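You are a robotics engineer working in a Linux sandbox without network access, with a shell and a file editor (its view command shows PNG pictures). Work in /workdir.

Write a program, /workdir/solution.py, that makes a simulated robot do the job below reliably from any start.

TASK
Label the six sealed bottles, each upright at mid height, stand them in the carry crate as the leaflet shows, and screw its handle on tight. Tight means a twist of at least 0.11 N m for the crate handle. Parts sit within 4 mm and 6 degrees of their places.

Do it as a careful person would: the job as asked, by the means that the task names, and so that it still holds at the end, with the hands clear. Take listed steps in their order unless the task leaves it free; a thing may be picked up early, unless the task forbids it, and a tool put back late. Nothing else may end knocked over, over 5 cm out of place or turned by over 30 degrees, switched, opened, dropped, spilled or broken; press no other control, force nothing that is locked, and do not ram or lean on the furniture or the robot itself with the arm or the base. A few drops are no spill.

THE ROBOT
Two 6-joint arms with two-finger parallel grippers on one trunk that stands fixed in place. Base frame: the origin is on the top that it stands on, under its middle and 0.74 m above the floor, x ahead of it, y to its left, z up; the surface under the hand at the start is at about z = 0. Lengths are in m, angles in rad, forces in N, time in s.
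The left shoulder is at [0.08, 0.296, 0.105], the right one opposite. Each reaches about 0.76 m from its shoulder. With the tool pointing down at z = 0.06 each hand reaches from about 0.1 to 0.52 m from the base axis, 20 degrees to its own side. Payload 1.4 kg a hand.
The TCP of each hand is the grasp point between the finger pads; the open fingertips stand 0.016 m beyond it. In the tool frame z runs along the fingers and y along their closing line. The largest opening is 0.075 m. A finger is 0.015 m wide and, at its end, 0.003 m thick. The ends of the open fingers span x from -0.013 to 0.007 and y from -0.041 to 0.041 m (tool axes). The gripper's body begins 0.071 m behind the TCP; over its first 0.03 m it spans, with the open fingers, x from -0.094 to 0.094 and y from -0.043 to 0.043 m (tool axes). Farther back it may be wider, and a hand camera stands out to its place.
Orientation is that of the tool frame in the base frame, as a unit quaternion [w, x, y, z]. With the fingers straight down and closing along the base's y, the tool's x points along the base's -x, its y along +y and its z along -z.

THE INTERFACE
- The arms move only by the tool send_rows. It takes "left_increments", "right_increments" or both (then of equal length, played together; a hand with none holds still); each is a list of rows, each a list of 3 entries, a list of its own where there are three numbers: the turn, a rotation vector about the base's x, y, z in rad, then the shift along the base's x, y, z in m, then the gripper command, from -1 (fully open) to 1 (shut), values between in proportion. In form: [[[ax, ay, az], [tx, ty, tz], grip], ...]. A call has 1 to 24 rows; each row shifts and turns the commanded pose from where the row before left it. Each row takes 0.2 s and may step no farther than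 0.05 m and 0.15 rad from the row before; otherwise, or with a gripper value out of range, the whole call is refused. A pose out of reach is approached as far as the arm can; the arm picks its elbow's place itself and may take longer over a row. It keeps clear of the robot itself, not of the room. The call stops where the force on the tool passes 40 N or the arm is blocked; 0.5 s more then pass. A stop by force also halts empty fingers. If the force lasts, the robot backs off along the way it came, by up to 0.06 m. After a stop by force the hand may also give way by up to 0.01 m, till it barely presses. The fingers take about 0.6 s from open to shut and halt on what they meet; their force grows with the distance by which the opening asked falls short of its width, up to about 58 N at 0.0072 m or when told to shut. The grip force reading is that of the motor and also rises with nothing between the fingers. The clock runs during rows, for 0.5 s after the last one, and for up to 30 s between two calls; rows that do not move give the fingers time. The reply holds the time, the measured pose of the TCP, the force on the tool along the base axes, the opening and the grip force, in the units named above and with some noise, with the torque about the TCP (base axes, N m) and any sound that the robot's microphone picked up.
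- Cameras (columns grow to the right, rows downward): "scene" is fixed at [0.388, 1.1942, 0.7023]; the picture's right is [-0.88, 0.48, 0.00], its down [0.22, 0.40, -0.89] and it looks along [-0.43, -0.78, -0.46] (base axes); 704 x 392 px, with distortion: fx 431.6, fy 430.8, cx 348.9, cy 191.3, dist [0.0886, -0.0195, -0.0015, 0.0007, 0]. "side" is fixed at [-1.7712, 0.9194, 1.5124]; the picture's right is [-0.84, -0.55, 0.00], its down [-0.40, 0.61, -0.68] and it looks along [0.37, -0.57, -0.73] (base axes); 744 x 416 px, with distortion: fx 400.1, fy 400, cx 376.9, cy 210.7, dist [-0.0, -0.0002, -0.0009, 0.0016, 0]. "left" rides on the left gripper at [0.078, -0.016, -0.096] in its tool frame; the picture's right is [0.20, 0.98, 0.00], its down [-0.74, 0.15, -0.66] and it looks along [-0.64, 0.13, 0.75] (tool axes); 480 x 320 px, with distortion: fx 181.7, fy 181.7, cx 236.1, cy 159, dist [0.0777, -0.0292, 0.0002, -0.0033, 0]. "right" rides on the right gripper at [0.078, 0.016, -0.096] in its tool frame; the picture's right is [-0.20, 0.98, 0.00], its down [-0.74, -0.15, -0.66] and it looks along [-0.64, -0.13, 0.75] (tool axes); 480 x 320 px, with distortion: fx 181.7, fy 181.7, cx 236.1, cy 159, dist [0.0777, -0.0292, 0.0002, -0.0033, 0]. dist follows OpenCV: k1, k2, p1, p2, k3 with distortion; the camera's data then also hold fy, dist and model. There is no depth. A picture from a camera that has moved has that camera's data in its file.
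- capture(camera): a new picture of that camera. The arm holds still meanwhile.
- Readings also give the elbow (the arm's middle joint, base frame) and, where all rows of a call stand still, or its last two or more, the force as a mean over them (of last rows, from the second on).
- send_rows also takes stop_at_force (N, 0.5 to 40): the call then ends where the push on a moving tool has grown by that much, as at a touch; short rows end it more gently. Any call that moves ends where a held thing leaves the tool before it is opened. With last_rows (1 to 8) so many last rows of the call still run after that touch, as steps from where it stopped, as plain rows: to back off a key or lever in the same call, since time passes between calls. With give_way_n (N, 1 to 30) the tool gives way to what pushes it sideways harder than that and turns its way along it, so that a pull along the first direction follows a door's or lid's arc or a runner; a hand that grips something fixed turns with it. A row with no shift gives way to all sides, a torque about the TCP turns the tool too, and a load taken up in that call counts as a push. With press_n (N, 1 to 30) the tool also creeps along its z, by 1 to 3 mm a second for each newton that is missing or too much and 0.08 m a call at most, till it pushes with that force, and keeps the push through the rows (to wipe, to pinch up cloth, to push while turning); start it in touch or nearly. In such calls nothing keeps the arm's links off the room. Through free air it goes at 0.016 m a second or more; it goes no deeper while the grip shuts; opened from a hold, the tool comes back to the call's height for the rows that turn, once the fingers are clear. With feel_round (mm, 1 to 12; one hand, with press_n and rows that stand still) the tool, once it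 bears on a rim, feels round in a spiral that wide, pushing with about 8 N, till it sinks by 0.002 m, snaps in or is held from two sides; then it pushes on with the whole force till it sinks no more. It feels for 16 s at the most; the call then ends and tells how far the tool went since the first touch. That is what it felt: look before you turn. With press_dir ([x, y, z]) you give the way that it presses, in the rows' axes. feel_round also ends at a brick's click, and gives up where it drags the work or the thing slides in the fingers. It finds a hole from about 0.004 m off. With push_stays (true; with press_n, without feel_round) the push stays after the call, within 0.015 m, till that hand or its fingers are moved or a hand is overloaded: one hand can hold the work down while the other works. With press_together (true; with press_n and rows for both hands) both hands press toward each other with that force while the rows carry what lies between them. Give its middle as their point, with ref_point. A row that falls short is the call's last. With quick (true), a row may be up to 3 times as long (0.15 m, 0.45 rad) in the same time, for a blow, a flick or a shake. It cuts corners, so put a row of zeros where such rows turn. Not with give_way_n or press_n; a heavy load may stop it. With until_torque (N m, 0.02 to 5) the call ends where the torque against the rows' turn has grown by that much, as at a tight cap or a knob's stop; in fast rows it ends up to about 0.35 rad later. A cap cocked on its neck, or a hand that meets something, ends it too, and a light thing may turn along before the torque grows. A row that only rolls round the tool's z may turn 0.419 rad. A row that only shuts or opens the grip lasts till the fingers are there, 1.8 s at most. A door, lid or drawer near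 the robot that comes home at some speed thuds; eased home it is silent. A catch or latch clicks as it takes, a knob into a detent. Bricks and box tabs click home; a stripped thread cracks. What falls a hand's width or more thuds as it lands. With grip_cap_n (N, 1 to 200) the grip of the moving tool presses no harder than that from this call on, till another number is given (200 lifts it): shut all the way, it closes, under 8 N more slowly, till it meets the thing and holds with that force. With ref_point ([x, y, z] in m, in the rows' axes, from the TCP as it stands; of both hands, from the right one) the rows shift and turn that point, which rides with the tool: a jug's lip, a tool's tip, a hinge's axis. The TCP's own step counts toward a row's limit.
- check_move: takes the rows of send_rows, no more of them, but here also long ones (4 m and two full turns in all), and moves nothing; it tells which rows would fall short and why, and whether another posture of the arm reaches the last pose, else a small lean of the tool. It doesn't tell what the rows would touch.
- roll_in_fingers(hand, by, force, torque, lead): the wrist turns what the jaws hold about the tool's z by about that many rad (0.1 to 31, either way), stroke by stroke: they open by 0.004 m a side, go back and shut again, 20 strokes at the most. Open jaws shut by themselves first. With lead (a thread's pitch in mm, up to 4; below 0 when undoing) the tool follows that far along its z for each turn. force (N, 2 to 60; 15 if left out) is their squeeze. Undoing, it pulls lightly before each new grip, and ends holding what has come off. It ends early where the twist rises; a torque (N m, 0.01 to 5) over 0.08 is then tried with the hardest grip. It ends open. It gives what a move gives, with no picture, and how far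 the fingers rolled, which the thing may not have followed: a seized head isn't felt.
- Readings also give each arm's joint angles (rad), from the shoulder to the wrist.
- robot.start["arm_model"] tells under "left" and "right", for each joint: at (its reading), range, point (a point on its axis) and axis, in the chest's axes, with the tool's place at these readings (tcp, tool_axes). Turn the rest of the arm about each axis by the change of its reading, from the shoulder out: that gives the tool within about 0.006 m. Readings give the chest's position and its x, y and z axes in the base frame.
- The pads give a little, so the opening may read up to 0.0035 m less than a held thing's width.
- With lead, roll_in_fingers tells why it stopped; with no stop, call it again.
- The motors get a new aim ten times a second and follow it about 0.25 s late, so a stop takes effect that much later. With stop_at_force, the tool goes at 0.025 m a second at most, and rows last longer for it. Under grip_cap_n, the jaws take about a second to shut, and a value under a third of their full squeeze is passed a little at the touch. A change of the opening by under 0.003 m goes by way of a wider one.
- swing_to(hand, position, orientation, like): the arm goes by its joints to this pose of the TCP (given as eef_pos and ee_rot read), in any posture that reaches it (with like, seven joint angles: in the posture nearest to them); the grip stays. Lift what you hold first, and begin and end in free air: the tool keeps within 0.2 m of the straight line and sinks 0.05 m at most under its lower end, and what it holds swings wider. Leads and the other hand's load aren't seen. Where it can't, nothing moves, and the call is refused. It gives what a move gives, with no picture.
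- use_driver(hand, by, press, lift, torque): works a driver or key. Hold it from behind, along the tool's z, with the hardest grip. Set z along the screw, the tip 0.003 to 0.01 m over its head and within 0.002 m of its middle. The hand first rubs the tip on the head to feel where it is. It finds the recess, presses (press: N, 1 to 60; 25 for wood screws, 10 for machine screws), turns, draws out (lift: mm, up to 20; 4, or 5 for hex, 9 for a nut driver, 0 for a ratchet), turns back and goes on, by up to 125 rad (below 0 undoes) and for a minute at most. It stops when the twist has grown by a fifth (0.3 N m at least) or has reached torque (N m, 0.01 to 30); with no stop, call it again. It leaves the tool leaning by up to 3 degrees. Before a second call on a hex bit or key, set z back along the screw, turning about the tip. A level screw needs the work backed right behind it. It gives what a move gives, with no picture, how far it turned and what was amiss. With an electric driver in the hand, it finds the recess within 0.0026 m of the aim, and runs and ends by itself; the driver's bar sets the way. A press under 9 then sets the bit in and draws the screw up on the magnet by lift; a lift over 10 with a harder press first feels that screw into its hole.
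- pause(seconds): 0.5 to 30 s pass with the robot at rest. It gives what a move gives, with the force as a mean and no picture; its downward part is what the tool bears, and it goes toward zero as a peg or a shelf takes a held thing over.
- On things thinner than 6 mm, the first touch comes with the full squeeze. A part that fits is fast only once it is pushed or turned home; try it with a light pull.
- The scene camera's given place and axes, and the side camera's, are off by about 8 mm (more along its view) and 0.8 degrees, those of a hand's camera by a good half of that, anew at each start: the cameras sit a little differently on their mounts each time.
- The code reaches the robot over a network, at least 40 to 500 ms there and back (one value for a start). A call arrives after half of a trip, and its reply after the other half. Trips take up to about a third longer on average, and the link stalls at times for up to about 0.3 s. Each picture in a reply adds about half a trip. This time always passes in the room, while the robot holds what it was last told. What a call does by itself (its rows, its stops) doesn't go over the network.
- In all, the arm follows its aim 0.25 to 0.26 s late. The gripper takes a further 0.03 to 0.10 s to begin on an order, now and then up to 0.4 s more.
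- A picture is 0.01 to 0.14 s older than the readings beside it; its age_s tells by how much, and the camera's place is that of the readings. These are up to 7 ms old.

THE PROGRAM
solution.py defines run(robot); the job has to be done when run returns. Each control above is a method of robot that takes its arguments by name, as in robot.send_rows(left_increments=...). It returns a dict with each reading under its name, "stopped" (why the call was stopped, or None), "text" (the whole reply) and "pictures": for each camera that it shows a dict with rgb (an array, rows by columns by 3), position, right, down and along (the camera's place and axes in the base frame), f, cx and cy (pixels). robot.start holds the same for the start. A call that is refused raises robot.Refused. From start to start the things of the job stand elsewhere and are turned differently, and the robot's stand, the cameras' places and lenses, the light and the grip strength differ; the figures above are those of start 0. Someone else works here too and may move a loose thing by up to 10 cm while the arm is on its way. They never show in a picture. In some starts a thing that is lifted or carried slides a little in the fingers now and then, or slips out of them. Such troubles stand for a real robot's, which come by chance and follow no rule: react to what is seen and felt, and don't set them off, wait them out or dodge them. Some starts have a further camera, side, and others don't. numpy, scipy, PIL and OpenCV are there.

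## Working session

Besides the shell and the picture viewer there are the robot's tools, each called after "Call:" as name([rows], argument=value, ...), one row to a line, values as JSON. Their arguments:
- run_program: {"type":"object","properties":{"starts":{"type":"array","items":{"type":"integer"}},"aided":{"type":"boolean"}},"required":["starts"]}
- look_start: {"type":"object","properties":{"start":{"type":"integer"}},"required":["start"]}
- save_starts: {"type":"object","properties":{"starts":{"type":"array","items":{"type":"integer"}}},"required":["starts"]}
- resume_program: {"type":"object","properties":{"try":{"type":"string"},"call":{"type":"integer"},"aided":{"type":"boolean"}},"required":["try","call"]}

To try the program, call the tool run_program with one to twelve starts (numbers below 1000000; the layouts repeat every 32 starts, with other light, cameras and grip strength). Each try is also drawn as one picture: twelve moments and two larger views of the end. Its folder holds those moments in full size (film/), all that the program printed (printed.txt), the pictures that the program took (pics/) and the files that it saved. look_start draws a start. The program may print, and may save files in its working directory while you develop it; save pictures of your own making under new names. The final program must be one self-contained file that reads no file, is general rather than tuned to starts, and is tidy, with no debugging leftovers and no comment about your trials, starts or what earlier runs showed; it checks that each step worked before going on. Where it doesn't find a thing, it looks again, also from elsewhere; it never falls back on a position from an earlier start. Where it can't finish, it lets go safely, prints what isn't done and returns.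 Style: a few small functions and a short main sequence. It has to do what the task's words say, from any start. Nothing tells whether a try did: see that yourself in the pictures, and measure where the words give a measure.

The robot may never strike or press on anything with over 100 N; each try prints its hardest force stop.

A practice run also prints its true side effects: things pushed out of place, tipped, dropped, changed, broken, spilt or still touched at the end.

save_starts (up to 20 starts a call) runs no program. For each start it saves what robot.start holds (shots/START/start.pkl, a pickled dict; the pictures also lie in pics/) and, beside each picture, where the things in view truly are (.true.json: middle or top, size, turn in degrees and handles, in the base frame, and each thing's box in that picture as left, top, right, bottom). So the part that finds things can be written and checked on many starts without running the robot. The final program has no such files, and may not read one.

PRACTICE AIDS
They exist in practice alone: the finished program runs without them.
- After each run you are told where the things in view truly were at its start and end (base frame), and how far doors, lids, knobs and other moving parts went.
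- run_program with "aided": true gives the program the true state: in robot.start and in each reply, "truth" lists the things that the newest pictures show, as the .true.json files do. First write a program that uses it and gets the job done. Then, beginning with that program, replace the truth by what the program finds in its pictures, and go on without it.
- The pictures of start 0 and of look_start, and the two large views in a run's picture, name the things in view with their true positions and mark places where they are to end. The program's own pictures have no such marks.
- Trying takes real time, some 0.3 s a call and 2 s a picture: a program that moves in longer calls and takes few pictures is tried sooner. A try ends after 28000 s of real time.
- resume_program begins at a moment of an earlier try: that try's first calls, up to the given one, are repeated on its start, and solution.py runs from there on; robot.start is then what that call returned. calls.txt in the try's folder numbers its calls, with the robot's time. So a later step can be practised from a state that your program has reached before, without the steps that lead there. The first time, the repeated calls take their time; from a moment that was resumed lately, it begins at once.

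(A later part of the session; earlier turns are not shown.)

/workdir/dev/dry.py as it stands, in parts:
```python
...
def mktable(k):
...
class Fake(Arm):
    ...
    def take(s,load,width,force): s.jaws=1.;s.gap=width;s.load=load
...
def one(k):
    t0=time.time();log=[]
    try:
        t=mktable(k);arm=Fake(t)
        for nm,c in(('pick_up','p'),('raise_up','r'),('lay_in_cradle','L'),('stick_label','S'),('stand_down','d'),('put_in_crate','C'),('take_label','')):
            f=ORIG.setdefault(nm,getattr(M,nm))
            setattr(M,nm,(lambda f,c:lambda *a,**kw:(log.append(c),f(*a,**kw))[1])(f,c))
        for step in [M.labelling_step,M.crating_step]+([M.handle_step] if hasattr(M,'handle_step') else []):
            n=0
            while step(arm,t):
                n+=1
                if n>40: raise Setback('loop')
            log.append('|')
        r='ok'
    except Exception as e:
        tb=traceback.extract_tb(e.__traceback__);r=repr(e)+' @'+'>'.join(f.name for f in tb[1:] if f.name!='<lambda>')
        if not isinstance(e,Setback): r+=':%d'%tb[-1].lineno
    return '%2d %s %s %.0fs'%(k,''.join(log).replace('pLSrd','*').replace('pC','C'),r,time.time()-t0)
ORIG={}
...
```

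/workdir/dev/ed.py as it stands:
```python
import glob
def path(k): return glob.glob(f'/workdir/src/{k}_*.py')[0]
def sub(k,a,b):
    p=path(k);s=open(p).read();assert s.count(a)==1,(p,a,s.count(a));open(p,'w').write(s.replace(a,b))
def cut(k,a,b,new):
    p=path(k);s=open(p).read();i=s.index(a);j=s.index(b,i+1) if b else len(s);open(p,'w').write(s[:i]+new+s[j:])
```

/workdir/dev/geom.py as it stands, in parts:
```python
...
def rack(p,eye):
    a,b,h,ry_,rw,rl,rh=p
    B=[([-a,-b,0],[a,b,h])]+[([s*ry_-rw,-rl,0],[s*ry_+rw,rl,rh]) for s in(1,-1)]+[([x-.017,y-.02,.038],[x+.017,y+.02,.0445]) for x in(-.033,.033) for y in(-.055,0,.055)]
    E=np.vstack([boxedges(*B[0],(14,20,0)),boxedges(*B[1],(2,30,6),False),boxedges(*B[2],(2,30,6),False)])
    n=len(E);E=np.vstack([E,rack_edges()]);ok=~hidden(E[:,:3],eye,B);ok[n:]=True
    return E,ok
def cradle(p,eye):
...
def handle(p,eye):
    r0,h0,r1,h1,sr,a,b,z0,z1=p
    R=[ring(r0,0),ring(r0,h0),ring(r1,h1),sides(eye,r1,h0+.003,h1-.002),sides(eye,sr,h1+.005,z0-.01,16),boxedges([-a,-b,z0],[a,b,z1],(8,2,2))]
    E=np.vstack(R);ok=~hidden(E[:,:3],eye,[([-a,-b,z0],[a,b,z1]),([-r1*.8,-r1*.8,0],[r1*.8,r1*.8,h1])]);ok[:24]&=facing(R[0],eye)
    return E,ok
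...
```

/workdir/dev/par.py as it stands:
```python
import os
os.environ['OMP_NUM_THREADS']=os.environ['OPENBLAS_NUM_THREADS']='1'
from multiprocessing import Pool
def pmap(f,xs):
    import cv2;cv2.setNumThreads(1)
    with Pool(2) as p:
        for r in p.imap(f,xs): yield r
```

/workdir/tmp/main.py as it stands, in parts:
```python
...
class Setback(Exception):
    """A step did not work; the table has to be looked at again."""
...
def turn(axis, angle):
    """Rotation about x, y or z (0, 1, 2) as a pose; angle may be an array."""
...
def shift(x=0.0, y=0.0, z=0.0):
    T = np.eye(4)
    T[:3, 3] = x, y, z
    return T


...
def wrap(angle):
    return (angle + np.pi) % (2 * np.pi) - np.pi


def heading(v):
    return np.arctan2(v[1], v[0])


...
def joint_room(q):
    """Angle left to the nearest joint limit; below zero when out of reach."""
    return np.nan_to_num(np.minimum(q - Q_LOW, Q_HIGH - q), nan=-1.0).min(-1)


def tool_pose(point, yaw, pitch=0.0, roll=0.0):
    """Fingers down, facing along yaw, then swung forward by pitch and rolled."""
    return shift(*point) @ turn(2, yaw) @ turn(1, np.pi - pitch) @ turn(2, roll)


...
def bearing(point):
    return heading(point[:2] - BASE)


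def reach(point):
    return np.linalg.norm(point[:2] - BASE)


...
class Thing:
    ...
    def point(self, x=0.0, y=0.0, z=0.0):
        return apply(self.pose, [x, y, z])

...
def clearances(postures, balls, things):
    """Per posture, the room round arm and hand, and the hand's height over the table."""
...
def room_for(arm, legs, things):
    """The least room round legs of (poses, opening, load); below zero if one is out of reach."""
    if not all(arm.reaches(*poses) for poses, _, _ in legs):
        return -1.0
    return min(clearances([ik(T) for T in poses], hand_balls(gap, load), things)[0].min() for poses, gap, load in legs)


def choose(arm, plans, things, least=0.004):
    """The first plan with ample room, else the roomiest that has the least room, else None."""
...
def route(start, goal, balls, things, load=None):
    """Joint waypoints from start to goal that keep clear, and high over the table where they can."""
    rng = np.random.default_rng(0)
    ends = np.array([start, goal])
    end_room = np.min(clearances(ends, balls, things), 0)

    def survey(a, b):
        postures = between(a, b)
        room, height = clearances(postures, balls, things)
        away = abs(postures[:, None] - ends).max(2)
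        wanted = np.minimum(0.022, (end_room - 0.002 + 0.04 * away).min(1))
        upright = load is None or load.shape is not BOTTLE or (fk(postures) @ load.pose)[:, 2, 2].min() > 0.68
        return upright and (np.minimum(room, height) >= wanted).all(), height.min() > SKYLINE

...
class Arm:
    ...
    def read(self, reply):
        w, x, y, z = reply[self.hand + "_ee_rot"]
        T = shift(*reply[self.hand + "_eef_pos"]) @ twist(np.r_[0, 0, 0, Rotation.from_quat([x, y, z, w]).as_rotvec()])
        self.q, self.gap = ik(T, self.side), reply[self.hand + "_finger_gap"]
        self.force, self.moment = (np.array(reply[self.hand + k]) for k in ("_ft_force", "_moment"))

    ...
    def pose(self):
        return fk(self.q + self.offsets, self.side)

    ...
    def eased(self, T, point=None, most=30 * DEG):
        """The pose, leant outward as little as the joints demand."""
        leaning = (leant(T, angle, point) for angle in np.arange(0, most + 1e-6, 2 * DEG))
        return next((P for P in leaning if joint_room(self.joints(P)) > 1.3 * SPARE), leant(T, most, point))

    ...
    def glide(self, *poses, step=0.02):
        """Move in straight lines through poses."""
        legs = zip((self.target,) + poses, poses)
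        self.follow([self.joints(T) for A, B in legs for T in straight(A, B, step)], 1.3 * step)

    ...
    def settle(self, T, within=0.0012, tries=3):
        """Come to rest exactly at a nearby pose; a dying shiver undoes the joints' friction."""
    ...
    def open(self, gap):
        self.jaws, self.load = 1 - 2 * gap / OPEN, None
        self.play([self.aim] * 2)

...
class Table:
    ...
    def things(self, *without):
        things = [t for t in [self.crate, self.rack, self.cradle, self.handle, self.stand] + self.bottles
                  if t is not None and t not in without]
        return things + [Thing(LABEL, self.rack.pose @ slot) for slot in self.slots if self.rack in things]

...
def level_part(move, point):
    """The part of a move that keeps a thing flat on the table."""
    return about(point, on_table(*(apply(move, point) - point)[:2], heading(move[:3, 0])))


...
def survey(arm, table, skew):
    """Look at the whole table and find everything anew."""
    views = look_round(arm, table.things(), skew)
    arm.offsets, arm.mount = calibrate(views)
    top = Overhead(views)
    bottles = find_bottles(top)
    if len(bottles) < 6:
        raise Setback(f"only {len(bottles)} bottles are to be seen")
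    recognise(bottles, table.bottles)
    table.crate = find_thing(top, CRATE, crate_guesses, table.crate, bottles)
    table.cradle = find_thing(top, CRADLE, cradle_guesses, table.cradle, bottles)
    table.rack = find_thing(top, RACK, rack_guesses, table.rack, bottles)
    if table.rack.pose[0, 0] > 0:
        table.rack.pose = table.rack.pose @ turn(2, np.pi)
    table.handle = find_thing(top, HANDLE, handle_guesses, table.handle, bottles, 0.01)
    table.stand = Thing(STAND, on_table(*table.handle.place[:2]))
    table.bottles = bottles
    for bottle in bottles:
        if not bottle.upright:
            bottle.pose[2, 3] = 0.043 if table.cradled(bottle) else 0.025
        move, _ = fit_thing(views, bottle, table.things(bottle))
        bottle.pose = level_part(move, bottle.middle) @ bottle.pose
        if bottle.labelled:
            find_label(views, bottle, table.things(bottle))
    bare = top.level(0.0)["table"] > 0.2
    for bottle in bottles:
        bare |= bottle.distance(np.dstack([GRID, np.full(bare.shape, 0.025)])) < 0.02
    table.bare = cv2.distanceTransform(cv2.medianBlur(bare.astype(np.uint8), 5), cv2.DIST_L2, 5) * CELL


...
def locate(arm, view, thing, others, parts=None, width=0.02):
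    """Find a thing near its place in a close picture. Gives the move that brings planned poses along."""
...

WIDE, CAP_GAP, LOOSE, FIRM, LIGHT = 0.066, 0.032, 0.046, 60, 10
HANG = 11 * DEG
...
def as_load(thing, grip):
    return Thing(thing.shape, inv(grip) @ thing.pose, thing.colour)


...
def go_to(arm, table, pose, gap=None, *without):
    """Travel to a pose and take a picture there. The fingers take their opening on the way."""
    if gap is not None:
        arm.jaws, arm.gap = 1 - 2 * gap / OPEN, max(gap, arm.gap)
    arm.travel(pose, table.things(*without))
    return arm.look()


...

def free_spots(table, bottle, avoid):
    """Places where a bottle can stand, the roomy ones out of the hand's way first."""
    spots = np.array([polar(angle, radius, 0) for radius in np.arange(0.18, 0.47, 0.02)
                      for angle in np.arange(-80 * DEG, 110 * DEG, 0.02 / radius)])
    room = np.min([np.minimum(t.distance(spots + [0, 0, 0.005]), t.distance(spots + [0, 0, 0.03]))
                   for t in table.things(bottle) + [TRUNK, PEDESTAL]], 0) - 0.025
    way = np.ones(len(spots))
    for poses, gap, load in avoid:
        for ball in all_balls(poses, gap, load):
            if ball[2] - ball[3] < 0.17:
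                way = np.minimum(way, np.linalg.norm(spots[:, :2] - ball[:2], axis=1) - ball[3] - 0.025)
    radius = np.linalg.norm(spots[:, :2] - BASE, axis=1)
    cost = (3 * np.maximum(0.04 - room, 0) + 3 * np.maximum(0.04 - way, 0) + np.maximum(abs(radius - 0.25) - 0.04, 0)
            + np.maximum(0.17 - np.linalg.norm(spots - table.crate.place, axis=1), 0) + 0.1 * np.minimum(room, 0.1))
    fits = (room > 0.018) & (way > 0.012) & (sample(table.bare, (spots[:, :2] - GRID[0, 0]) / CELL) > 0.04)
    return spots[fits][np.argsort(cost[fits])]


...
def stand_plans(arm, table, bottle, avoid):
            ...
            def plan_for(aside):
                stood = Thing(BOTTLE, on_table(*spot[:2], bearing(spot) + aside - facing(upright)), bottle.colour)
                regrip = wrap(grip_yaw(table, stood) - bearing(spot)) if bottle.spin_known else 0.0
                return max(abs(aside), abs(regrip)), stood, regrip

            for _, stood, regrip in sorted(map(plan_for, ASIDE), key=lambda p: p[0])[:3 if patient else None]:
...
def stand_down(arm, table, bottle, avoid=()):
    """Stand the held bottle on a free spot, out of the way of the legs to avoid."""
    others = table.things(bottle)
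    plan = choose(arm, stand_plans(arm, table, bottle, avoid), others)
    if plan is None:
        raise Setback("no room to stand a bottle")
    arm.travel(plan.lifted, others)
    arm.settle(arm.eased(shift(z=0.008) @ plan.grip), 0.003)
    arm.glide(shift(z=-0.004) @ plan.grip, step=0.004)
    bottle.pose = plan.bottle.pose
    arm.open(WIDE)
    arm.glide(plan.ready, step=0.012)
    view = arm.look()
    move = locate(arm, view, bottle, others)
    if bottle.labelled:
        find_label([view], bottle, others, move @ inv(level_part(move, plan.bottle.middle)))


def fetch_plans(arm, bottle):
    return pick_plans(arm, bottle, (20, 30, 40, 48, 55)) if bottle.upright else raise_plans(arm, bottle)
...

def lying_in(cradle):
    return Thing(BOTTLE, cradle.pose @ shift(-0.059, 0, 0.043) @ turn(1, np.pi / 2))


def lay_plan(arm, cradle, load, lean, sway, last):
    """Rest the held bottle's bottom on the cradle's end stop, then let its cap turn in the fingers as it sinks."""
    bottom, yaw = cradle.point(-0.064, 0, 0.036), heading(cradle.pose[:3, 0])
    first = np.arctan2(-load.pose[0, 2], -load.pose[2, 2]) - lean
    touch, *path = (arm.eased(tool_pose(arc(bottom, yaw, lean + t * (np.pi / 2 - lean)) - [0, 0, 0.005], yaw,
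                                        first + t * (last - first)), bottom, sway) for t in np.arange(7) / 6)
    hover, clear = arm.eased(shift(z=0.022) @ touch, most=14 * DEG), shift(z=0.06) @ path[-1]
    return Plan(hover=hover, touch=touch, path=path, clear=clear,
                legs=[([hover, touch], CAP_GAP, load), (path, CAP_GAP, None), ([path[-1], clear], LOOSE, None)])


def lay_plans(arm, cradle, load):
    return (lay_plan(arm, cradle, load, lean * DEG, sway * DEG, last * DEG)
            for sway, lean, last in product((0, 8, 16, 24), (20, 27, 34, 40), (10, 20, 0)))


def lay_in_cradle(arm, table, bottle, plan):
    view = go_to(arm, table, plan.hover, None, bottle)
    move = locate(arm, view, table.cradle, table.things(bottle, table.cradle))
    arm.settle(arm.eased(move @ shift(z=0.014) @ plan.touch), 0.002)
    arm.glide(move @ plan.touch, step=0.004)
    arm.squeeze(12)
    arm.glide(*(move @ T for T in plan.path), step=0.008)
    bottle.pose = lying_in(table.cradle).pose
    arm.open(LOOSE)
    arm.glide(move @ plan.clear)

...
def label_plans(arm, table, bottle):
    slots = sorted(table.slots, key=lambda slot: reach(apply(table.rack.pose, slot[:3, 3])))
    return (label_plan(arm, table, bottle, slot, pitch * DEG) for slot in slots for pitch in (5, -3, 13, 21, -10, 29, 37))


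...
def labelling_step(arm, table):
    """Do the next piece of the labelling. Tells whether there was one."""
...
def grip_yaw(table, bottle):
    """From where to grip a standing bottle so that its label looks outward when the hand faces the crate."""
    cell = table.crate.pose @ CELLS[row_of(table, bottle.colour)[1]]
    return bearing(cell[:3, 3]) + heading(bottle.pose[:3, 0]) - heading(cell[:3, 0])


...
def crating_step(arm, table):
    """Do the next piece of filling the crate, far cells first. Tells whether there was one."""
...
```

```bash
cd /workdir/dev; python - <<'EOF'
from ed import *
cut('h','def lying_in','def lay_plan','')
sub('g','def free_spots','''def lying_in(cradle):
    return Thing(BOTTLE, cradle.pose @ shift(-0.059, 0, 0.043) @ turn(1, np.pi / 2))


def carry_plan(arm, bottle, cradle, way, first, last):
    """Take a lying bottle round its body and lay it in the cradle as it is."""
    grip, place = (tool_pose(b.point(z=0.062) + [0, 0, 0.002], heading(way * b.pose[:3, 2]), first)
                   for b in (bottle, lying_in(cradle)))
    ready, hover, load = arm.eased(shift(z=0.06) @ grip), arm.eased(shift(z=0.05) @ place), as_load(bottle, grip)
    return Plan(bottle=bottle, ready=ready, grip=grip, hover=hover, place=place, load=load,
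                legs=[([ready, grip], OPEN, None), ([ready, hover], BODY_GAP, load), ([place], 0.064, None)])


def carry_to_cradle(arm, table, plan):
    bottle = plan.bottle
    view = go_to(arm, table, plan.ready, OPEN)
    move = locate(arm, view, bottle, table.things(bottle))
    arm.settle(move @ plan.grip)
    arm.take(plan.load, BODY_GAP, 35)
    arm.glide(move @ plan.ready, step=0.01)
    view = go_to(arm, table, plan.hover, None, bottle)
    move = locate(arm, view, table.cradle, table.things(bottle, table.cradle))
    arm.settle(move @ shift(z=0.012) @ plan.place, 0.002)
    arm.glide(move @ shift(z=-0.005) @ plan.place, step=0.004)
    bottle.pose, bottle.spin_known = lying_in(table.cradle).pose, False
    arm.open(0.064)
    arm.glide(move @ plan.hover, step=0.012)


def free_spots''')
sub('g','def carry_plan(arm, bottle, cradle, way, first, last)','def carry_plan(arm, bottle, cradle, way, pitch)')
sub('g','heading(way * b.pose[:3, 2]), first)','heading(way * b.pose[:3, 2]), pitch)')
sub('g','WIDE, CAP_GAP, LOOSE, FIRM, LIGHT = 0.066, 0.032, 0.046, 60, 10','WIDE, BODY_GAP, LOOSE, CAP_GAP = 0.066, 0.0485, 0.046, 0.032\nFIRM, LIGHT = 60, 10')
sub('g','''    for bottle in bottles:
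        plan = choose(arm, fetch_plans''','''    for bottle in bottles:
        if not bottle.upright and not any(map(table.cradled, table.bottles)):
            plans = (carry_plan(arm, bottle, table.cradle, way, pitch * DEG) for way in SIGNS for pitch in (5, -5, 15, -12))
            plan = choose(arm, plans, table.things(bottle))
            if plan:
                table.carried = bottle
                carry_to_cradle(arm, table, plan)
                return True
        plan = choose(arm, fetch_plans''')
sub('g','''                regrip = wrap(grip_yaw(table, stood) - bearing(spot)) if bottle.spin_known else 0.0
                return max(abs(aside), abs(regrip)), stood, regrip
''','''                if bottle.spin_known:
                    regrip = wrap(grip_yaw(table, stood) - bearing(spot))
                    return max(abs(aside), abs(regrip)), stood, regrip
                return abs(aside - (ASIDE.max() if bottle.labelled else 0)), stood, 0.0
''')
sub('g','''level_part(move, plan.bottle.middle)))
''','''level_part(move, plan.bottle.middle)))
        if not bottle.spin_known:
            raise Setback("a label is out of sight")
''')
sub('e','upright = load is None or load.shape is not BOTTLE or (fk','upright = not hangs or (fk')
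sub('e','    ends = np.array([start, goal])\n','    ends = np.array([start, goal])\n    hangs = load is not None and load.shape is BOTTLE and load.pose[2, 2] < -0.4\n')
s=open('dry.py').read()
s=s.replace('''        for step in [M.labelling_step,M.crating_step]+([M.handle_step] if hasattr(M,'handle_step') else []):
            n=0
            while step(arm,t):
                n+=1
                if n>40: raise Setback('loop')
            log.append('|')''','''        n=0
        if OFF: arm.offsets=np.random.default_rng(k+100*OFF).uniform(-1,1,6)*[2,2,3,4,4,5]*DEG
        while M.labelling_step(arm,t) or (not os.environ.get('P1') and (M.crating_step(arm,t) or hasattr(M,'handle_step') and M.handle_step(arm,t))):
            n+=1
            if n>40: raise Setback('loop')''').replace("ORIG={}","ORIG={};OFF=int(os.environ.get('OFF',0))").replace("('take_label','')","('carry_to_cradle','K')").replace(".replace('pC','C')",".replace('pC','C').replace('pd'*5,'#')")
open('dry.py','w').write(s)
EOF
time P1=1 python dry.py 0 3 6 11 13 15 17 19 23 24 30 31
```

```text
 0 ***** Setback('no free way') @labelling_step>stand_down>travel>route>way_up 23s
 3 *****pd* ok 16s
 6 ****** ok 13s
11 ****** ok 12s
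13 pL Setback('no free way') @labelling_step>cradle_next>lay_in_cradle>go_to>travel>route>way_up 2s
15 *****pL Setback('a place is out of reach') @labelling_step>plan_with_room 15s
17 ****** ok 13s
19 ***** Setback('a bottle cannot be got at') @labelling_step>cradle_next>clear_round 15s
23 ***** Setback('no free way') @labelling_step>stand_down>travel>route>way_up 15s
24 *****pd* ok 13s
30 rd****** ok 15s
31 KSrdrdpd Setback('no free way') @labelling_step>cradle_next>move_bottle>stand_down>travel>route>way_up 6s
real	1m20.688s
user	2m36.514s
sys	0m0.139s
```

```bash
cd /workdir/dev; cat > t13.py <<'EOF'
from dry import *
import dry
r0=M.route
def route(start,goal,balls,things,load=None):
    try: return r0(start,goal,balls,things,load)
    except Setback:
        for q in(start,goal):
            T=fk(q);print('  pos',T[:3,3].round(3),'r %.2f az %.0f'%(reach(T[:3,3]),bearing(T[:3,3])/DEG),'jr %.2f'%joint_room(q),'q',q,'tilt %.0f'%(np.arccos((T@load.pose)[2,2])/DEG),'theta %.0f'%(np.arctan2(-load.pose[0,2],-load.pose[2,2])/DEG),
              'room',np.round(1000*np.ravel(clearances([q],balls,[]))),[(t.place[:2].round(2).tolist(),round(1000*clearances([q],balls,[t])[0][0])) for t in things if clearances([q],balls,[t])[0][0]<min(.03,clearances([q],balls,[])[0][0])])
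        raise
M.route=route
os.environ['P1']='1'
for l in pmap(one,[int(a) for a in sys.argv[1:]]): print(l)
EOF
python t13.py 0 13 23 31
cat > t14.py <<'EOF'
from dry import *
t=mktable(15);arm=Fake(t);b=lying_in(t.cradle);print(t.rack.place,heading(t.rack.pose[:3,0])/DEG)
for p in list(label_plans(arm,t,b))[-7:]: print(p.grip[:3,3],[round(1000*room_for(arm,[l],t.things(t.cradle,t.rack,*t.bottles))) for l in p.legs],t.handle.place)
t=mktable(19);b=[b for b in t.bottles if not b.upright][0];b.pose=shift(.254,.268,.025)@turn(2,-88*DEG)@turn(1,np.pi/2)@shift(z=-.0785)
for w in(1,-1):
  for pi in(5,-5,-12):
    p=carry_plan(arm,b,t.cradle,w,pi*DEG);print([[round(1000*room_for(arm,[l],[x])) for x in(t.cradle,t.crate)] for l in p.legs])
EOF
python t14.py
```

```text
  pos [0.2  0.01 0.2 ] r 0.32 az -64 jr 0.31 q [ 1.06  0.01  1.52  1.22  1.36 -0.47] tilt 11 theta 36 room [99. 49.] [([0.2, 0.04], 20)]
  pos [0.26 0.3  0.17] r 0.20 az 0 jr 0.15 q [-0.31 -0.39  1.99  1.39  0.96 -1.31] tilt nan theta 36 room [99. 19.] [([0.27, 0.37], 20)]
  pos [0.16 0.34 0.17] r 0.11 az 20 jr 0.11 q [-0.35 -0.8   2.12  1.42  1.57 -0.  ] tilt 0 theta 23 room [16. 19.] []
  pos [0.2  0.16 0.2 ] r 0.19 az -45 jr 0.09 q [ 0.94 -0.32  1.81  1.45  1.58 -0.64] tilt 15 theta 23 room [87. 45.] [([0.2, 0.14], 11)]
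  pos [0.2  0.01 0.2 ] r 0.32 az -64 jr 0.10 q [ 1.15  0.19  1.3   1.43  1.54 -0.42] tilt 5 theta 16 room [89. 49.] [([0.34, -0.02], 25), ([0.2, 0.04], 19)]
  pos [0.24 0.31 0.17] r 0.18 az 3 jr 0.20 q [-0.06 -0.41  1.96  1.33  1.47 -0.34] tilt 0 theta 16 room [51. 19.] []
  pos [0.11 0.41 0.17] r 0.13 az 66 jr 0.15 q [-1.15 -0.68  2.09  1.39  1.57  0.  ] tilt 0 theta 20 room [13. 19.] []
  pos [0.24 0.42 0.17] r 0.22 az 35 jr 0.33 q [-0.6  -0.34  1.92  1.2   1.57  0.  ] tilt 0 theta 20 room [72. 19.] []
 0 ***** Setback('no free way') @labelling_step>stand_down>travel>route>route>way_up 19s
13 pL Setback('no free way') @labelling_step>cradle_next>lay_in_cradle>go_to>travel>route>route>way_up 2s
23 ***** Setback('no free way') @labelling_step>stand_down>travel>route>route>way_up 16s
31 KSrdrdpd Setback('no free way') @labelling_step>cradle_next>move_bottle>stand_down>travel>route>route>way_up 7s
[0.14 0.05 0.  ] 166.0
[ 0.16 -0.01  0.05] [46, 36, 49] [0.42 0.06 0.01]
[ 0.16 -0.01  0.05] [38, 36, 49] [0.42 0.06 0.01]
[ 0.16 -0.01  0.05] [49, 36, 49] [0.42 0.06 0.01]
[ 0.16 -0.    0.05] [50, 36, 49] [0.42 0.06 0.01]
[ 0.16 -0.01  0.05] [31, 37, 49] [0.42 0.06 0.01]
[ 0.16 -0.    0.05] [50, 36, 49] [0.42 0.06 0.01]
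[ 0.16 -0.    0.05] [51, 36, 49] [0.42 0.06 0.01]
[[35, 34], [32, 58], [17, 67]]
[[24, 26], [32, 58], [16, 64]]
[[17, 18], [32, 58], [16, 57]]
[[57, 61], [-1000, -1000], [-1000, -1000]]
[[56, 65], [-1000, -1000], [-1000, -1000]]
[[55, 64], [17, 40], [-1000, -1000]]/workdir/dev/t13.py:8: RuntimeWarning: invalid value encountered in arccos
  T=fk(q);print('  pos',T[:3,3].round(3),'r %.2f az %.0f'%(reach(T[:3,3]),bearing(T[:3,3])/DEG),'jr %.2f'%joint_room(q),'q',q,'tilt %.0f'%(np.arccos((T@load.pose)[2,2])/DEG),'theta %.0f'%(np.arctan2(-load.pose[0,2],-load.pose[2,2])/DEG),
```

```bash
cd /workdir; ls; wc -l src/*.py dev/*.py; cat src/a_base.py src/b_shapes.py
```

```text
dev
pics
runs
shots
solution.py
src
start0
tmp
   155 src/a_base.py
   140 src/b_shapes.py
   247 src/c_vision.py
   179 src/d_search.py
   243 src/e_motion.py
   153 src/f_survey.py
   216 src/g_bottles.py
   137 src/h_labels.py
   108 src/i_crate.py
    38 dev/ba.py
     7 dev/build.py
    28 dev/cols.py
    25 dev/common.py
    58 dev/dry.py
    36 dev/dv.py
     6 dev/ed.py
    26 dev/errfit.py
    14 dev/evalcal.py
    15 dev/evaldet.py
    54 dev/fit009.py
   107 dev/geom.py
    57 dev/kin.py
    17 dev/kin0.py
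    74 dev/lib.py
    13 dev/mklay.py
    45 dev/outline_fit.py
    32 dev/outline_fit2.py
     7 dev/par.py
    72 dev/plan.py
    12 dev/rec.py
    13 dev/survey028.py
     9 dev/sv.py
    11 dev/t1.py
     9 dev/t10.py
    19 dev/t11.py
     4 dev/t12.py
    13 dev/t13.py
     7 dev/t14.py
    12 dev/t2.py
    10 dev/t3.py
     5 dev/t4.py
    12 dev/t5.py
    15 dev/t6.py
     9 dev/t7.py
    10 dev/t8.py
    32 dev/t9.py
    33 dev/truecal.py
    15 dev/view.py
   101 dev/vis.py
  2660 total
"""Label six bottles, stand them in the carry crate and screw its handle on.

The left arm does the job and looks with its own camera. Poses are 4 x 4
matrices in the base frame; lengths are in m and angles in rad.
"""
from itertools import combinations, product
from types import SimpleNamespace as Plan

import cv2
import numpy as np
from scipy.spatial.transform import Rotation

DEG = np.pi / 180
MM = 0.001


class Setback(Exception):
    """A step did not work; the table has to be looked at again."""


# ---------------------------------------------------------------- geometry

def turn(axis, angle):
    """Rotation about x, y or z (0, 1, 2) as a pose; angle may be an array."""
    j, k = (axis + 1) % 3, (axis + 2) % 3
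    T = np.zeros(np.shape(angle) + (4, 4))
    T[..., axis, axis] = T[..., 3, 3] = 1
    T[..., j, j] = T[..., k, k] = np.cos(angle)
    T[..., k, j], T[..., j, k] = np.sin(angle), -np.sin(angle)
    return T


def shift(x=0.0, y=0.0, z=0.0):
    T = np.eye(4)
    T[:3, 3] = x, y, z
    return T


def twist(v):
    """Pose from a shift and a rotation vector."""
    T = shift(*v[:3])
    T[:3, :3] = cv2.Rodrigues(np.array(v[3:6], float))[0]
    return T


def inv(T):
    return np.linalg.inv(T)


def apply(T, points):
    return np.asarray(points) @ T[:3, :3].T + T[:3, 3]


def unit(v):
    return v / (np.linalg.norm(v, axis=-1, keepdims=True) + 1e-12)


def wrap(angle):
    return (angle + np.pi) % (2 * np.pi) - np.pi


def heading(v):
    return np.arctan2(v[1], v[0])


def on_table(x, y, yaw=0.0):
    return shift(x, y) @ turn(2, yaw)


def about(point, T):
    """The move T with point as its origin."""
    return shift(*point) @ T @ shift(*-point)


def step_between(A, B):
    """Shift and rotation vector, along the base's axes, that take A to B."""
    return B[:3, 3] - A[:3, 3], Rotation.from_matrix(B[:3, :3] @ A[:3, :3].T).as_rotvec()


def least_squares(residuals, x, prior, sigma, scale, rounds=6):
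    """One linearised, outlier-proof step of a fit that is tied to a prior."""
    r = residuals(x)
    J = np.array([(residuals(x + 1e-5 * e) - r) / 1e-5 for e in np.eye(len(x))]).T
    d, tie = np.zeros(len(x)), 1 / np.asarray(sigma) ** 2
    for _ in range(rounds):
        weighted = J.T / (1 + ((r + J @ d) / scale) ** 2)
        d = -np.linalg.solve(weighted @ J + np.diag(tie), weighted @ r + (x - prior) * tie)
    return x + d, r + J @ d


# -------------------------------------------------------------- kinematics

SIDE = {"left": 1, "right": -1}
BASE = np.array([0.06, 0.3])
Q_LOW = np.array([-2.583, -1.536, 0.35, -1.536, 0.035, -2.059])
Q_HIGH = np.array([3.019, 2.059, 3.054, 1.536, 3.107, 2.059])
UPPER, FORE, CRANK, WRIST = 0.264, 0.245, 0.06, 0.074
TCP = shift(0.044, 0, 0.1663)


def link_frames(q, side=1):
    """Frames of upper arm, forearm, wrist and tool; q may hold many postures."""
    q = np.moveaxis(np.asarray(q, float), -1, 0)
    upper = shift(BASE[0], BASE[1] * side, 0.105) @ turn(2, -side * q[0]) @ shift(0.02) @ turn(1, q[1])
    fore = upper @ shift(z=UPPER) @ turn(1, q[2])
    wrist = fore @ shift(-CRANK, 0, FORE) @ turn(1, q[3])
    hand = wrist @ shift(z=WRIST) @ turn(0, -side * q[4]) @ turn(1, q[5]) @ turn(0, side * np.pi / 2)
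    return upper, fore, wrist, hand @ TCP


def fk(q, side=1):
    return link_frames(q, side)[-1]


def ik(T, side=1):
    """Joint angles for a tool pose; NaN where the arm is too short."""
    centre = T[:3, 3] - T[:3, :3] @ TCP[:3, 3] - [BASE[0], BASE[1] * side, 0.105]
    M = turn(2, -heading(centre)) @ T @ turn(0, -side * np.pi / 2)
    lean = np.arctan2(-side * M[0, 1], -side * M[2, 1])
    x = np.hypot(*centre[:2]) - 0.02 - WRIST * np.sin(lean)
    z = centre[2] - WRIST * np.cos(lean)
    fore = np.hypot(CRANK, FORE)
    c = (x * x + z * z - UPPER ** 2 - fore ** 2) / (2 * UPPER * fore)
    bend = np.arccos(c) if abs(c) <= 1 else np.nan
    q2 = np.arctan2(x, z) - np.arctan2(fore * np.sin(bend), UPPER + fore * c)
    q3 = bend + np.arctan2(CRANK, FORE)
    return np.array([-side * heading(centre), q2, q3, wrap(lean - q2 - q3),
                     np.arccos(np.clip(M[1, 1], -1, 1)), np.arctan2(-side * M[1, 0], side * M[1, 2])])


def joint_room(q):
    """Angle left to the nearest joint limit; below zero when out of reach."""
    return np.nan_to_num(np.minimum(q - Q_LOW, Q_HIGH - q), nan=-1.0).min(-1)


def tool_pose(point, yaw, pitch=0.0, roll=0.0):
    """Fingers down, facing along yaw, then swung forward by pitch and rolled."""
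    return shift(*point) @ turn(2, yaw) @ turn(1, np.pi - pitch) @ turn(2, roll)


def facing(T):
    """The yaw of a tool pose."""
    return heading(T[:3, 1]) - np.pi / 2


def bearing(point):
    return heading(point[:2] - BASE)


def reach(point):
    return np.linalg.norm(point[:2] - BASE)


def polar(angle, radius, z):
    return np.array([*(BASE + radius * np.array([np.cos(angle), np.sin(angle)])), z])
# ------------------------------------------------------------------ shapes

def patch(x, y, z=0.0):
    """Points that fill a level rectangle given by its spans in mm."""
    return MM * np.array([[u, v, z] for u in np.arange(x[0], x[1] + 1, 4) for v in np.arange(y[0], y[1] + 1, 4)])


def stroke(a, b, spacing=0.005):
    """Points along an edge, each followed by the edge's direction."""
    a, b = np.array(a, float), np.array(b, float)
    n = max(2, int(np.linalg.norm(b - a) / spacing))
    return np.c_[a + np.outer((np.arange(n) + 0.5) / n, b - a), np.tile(unit(b - a), (n, 1))]


def ring(radius, z, n=32):
    a = np.arange(n) * 2 * np.pi / n
    return np.c_[radius * np.cos(a), radius * np.sin(a), z + 0 * a, -np.sin(a), np.cos(a), 0 * a]


def carried(T, edges):
    return np.c_[apply(T, edges[:, :3]), edges[:, 3:] @ T[:3, :3].T]


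class Solid:
    """A box, or a cylinder round the z axis, given by its spans in mm."""

    def __init__(self, x, y, z, is_round=False):
        self.low, self.high = np.sort([x, y, z]).T * MM
        self.is_round = is_round

    def edges(self, eye):
        if self.is_round:
            r, (z0, z1) = self.high[0], (self.low[2], self.high[2])
            spread = np.arccos(min(1, r / np.hypot(*eye[:2])))
            flanks = [r * np.array([np.cos(a), np.sin(a)]) for a in heading(eye) + np.array([spread, -spread])]
            return np.vstack([ring(r, z0), ring(r, z1)] + [stroke([*f, z0], [*f, z1], 0.004) for f in flanks])
        corners = [np.where(c, self.high, self.low) for c in np.ndindex(2, 2, 2)]
        return np.vstack([stroke(a, b) for a, b in combinations(corners, 2)
                          if (a != b).sum() == 1 and np.linalg.norm(a - b) > 0.005])

    def hides(self, points, eye, grow):
        d = eye - points + 1e-9
        a, b = (self.low - grow - points) / d, (self.high + grow - points) / d
        near, far = np.minimum(a, b).max(1), np.maximum(a, b).min(1)
        if self.is_round:
            p, d = points[:, :2], d[:, :2]
            t = -(p * d).sum(1) / (d * d).sum(1)
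            inside = (self.high[0] + grow) ** 2 - ((p + t[:, None] * d) ** 2).sum(1)
            half = np.sqrt(np.maximum(inside, 0) / (d * d).sum(1))
            near, far = np.maximum(near, t - half), np.minimum(far, t + half)
        return np.minimum(far, 1) > np.maximum(near, 0)

    def distance(self, points):
        out = abs(points - (self.low + self.high) / 2) - (self.high - self.low) / 2
        if self.is_round:
            out = np.stack([np.hypot(points[..., 0], points[..., 1]) - self.high[0], out[..., 2]], -1)
        return np.linalg.norm(np.maximum(out, 0), axis=-1) + np.minimum(out.max(-1), 0)


def cylinder(radius, z):
    return Solid((-radius, radius), (-radius, radius), z, True)


def slab(x, y, z):
    return Solid((-x, x), (-y, y), z)


class Shape:
    """What a thing looks like (solids, further edges, a hue at some points) and the room it takes."""

    def __init__(self, solids, bulk=None, lines=(), tint=None, soft=None):
        self.solids, self.bulk, self.lines, self.tint, self.soft = solids, bulk or solids, list(lines), tint, soft
        self.middle = (np.min([s.low for s in self.bulk], 0) + np.max([s.high for s in self.bulk], 0)) / 2

    def edges(self, eye):
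        edges = np.vstack([s.edges(eye) for s in self.solids] + self.lines)
        hidden = [s.hides(edges[:, :3], eye, -0.0001) for s in self.solids]
        return edges[~np.any(hidden + [edges[:, 2] == self.soft], 0)]


class Thing:
    def __init__(self, shape, pose, colour=None):
        self.shape, self.pose, self.colour = shape, pose, colour
        self.labelled = self.spin_known = False

    @property
    def middle(self):
        return apply(self.pose, self.shape.middle)

    @property
    def upright(self):
        return self.pose[2, 2] > 0.7

    @property
    def place(self):
        return self.pose[:3, 3]

    def point(self, x=0.0, y=0.0, z=0.0):
        return apply(self.pose, [x, y, z])

    def distance(self, points):
        local = apply(inv(self.pose), points)
        return np.min([s.distance(local) for s in self.shape.bulk], 0)

    def hides(self, points, eye):
        back = inv(self.pose)
        return np.any([s.hides(apply(back, points), apply(back, eye), 0.002) for s in self.shape.bulk], 0)


def label_edges():
    """A label is a shell round the y axis with the bottle's radius; its crown is the origin."""
    a = np.linspace(-0.76, 0.76, 12)
    arc = np.c_[0.0252 * np.sin(a), 0 * a, 0.0252 * (np.cos(a) - 1), np.cos(a), 0 * a, -np.sin(a)]
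    half = np.vstack([carried(shift(y=-0.02), arc), stroke([0.0185, -0.02, -0.008], [0.0185, 0.02, -0.008], 0.003)])
    return np.vstack([half, carried(turn(2, np.pi), half)])


def vee_edges(x):
    return np.vstack([stroke([u, 0, 0.0067], [u, y, 0.0285]) for u in (x - 0.006, x + 0.006) for y in (-0.029, 0.029)])


SIGNS = (1, -1)
CAP_HEIGHT, LABEL_HEIGHT, RIM, STUD = 0.149, 0.075, 0.045, 0.062
SLOTS = [shift(x, y, 0.046) for x in (-0.033, 0.033) for y in (-0.055, 0, 0.055)]
CELLS = [on_table(x, 0.0355 * s, s * np.pi / 2) @ shift(z=0.003) for s in SIGNS for x in (-0.056, 0, 0.056)]
BOTTLE = Shape([cylinder(25, (0, 115)), cylinder(16.7, (137, 157))], [cylinder(25, (0, 128)), cylinder(17, (128, 157))],
               tint=("dark", np.vstack([ring(0.012, 0.142, 8), ring(0.012, 0.152, 8)])[:, :3]), soft=115 * MM)
LABEL = Shape([], [slab(19, 20, (-8, 0))], [label_edges()], ("white", patch((-12, 12), (-16, 16), -1)))
RACK = Shape([slab(60, 88.5, (0, 8))] + [Solid((29 * s, 37 * s), (-81.5, 81.5), (8, 44.5)) for s in SIGNS])
CRADLE = Shape([slab(75, 36, (0, 6)), Solid((-74, -66), (-20, 20), (6, 35))]
               + [Solid((x - 6, x + 6), (29 * s, 33.6 * s), (6, 28.5)) for x in (-50.7, 35) for s in SIGNS],
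               [slab(75, 36, (0, 6)), Solid((-74, -44), (-34, 34), (6, 35)), Solid((29, 41), (-34, 34), (6, 30))],
               [vee_edges(-0.0507), vee_edges(0.035)], ("wood", patch((-68, 68), (-30, 30), 6)))
CRATE = Shape([slab(85, 64, (0, 3)), slab(83, 8, (3, 45)), cylinder(4, (45, 62))]
              + [Solid((82.5 * s, 86.3 * s), (-65.7, 65.7), (3, 45)) for s in SIGNS]
              + [Solid((-86.3, 86.3), (62 * s, 65.7 * s), (3, 45)) for s in SIGNS]
              + [Solid((27 * s, 29 * s), (-62, 62), (3, 45)) for s in SIGNS],
              [slab(86.3, 65.7, (0, 45)), cylinder(4, (45, 62))], tint=("white", patch((-80, 80), (-60, 60), 45)))
HANDLE = Shape([cylinder(6.5, (0, 138)), slab(29, 7.5, (138, 156))], tint=("red", stroke([0, 0, 0.05], [0, 0, 0.15])[:, :3]))
STAND = Shape([cylinder(30, (0, 9)), cylinder(18, (9, 40))])
```

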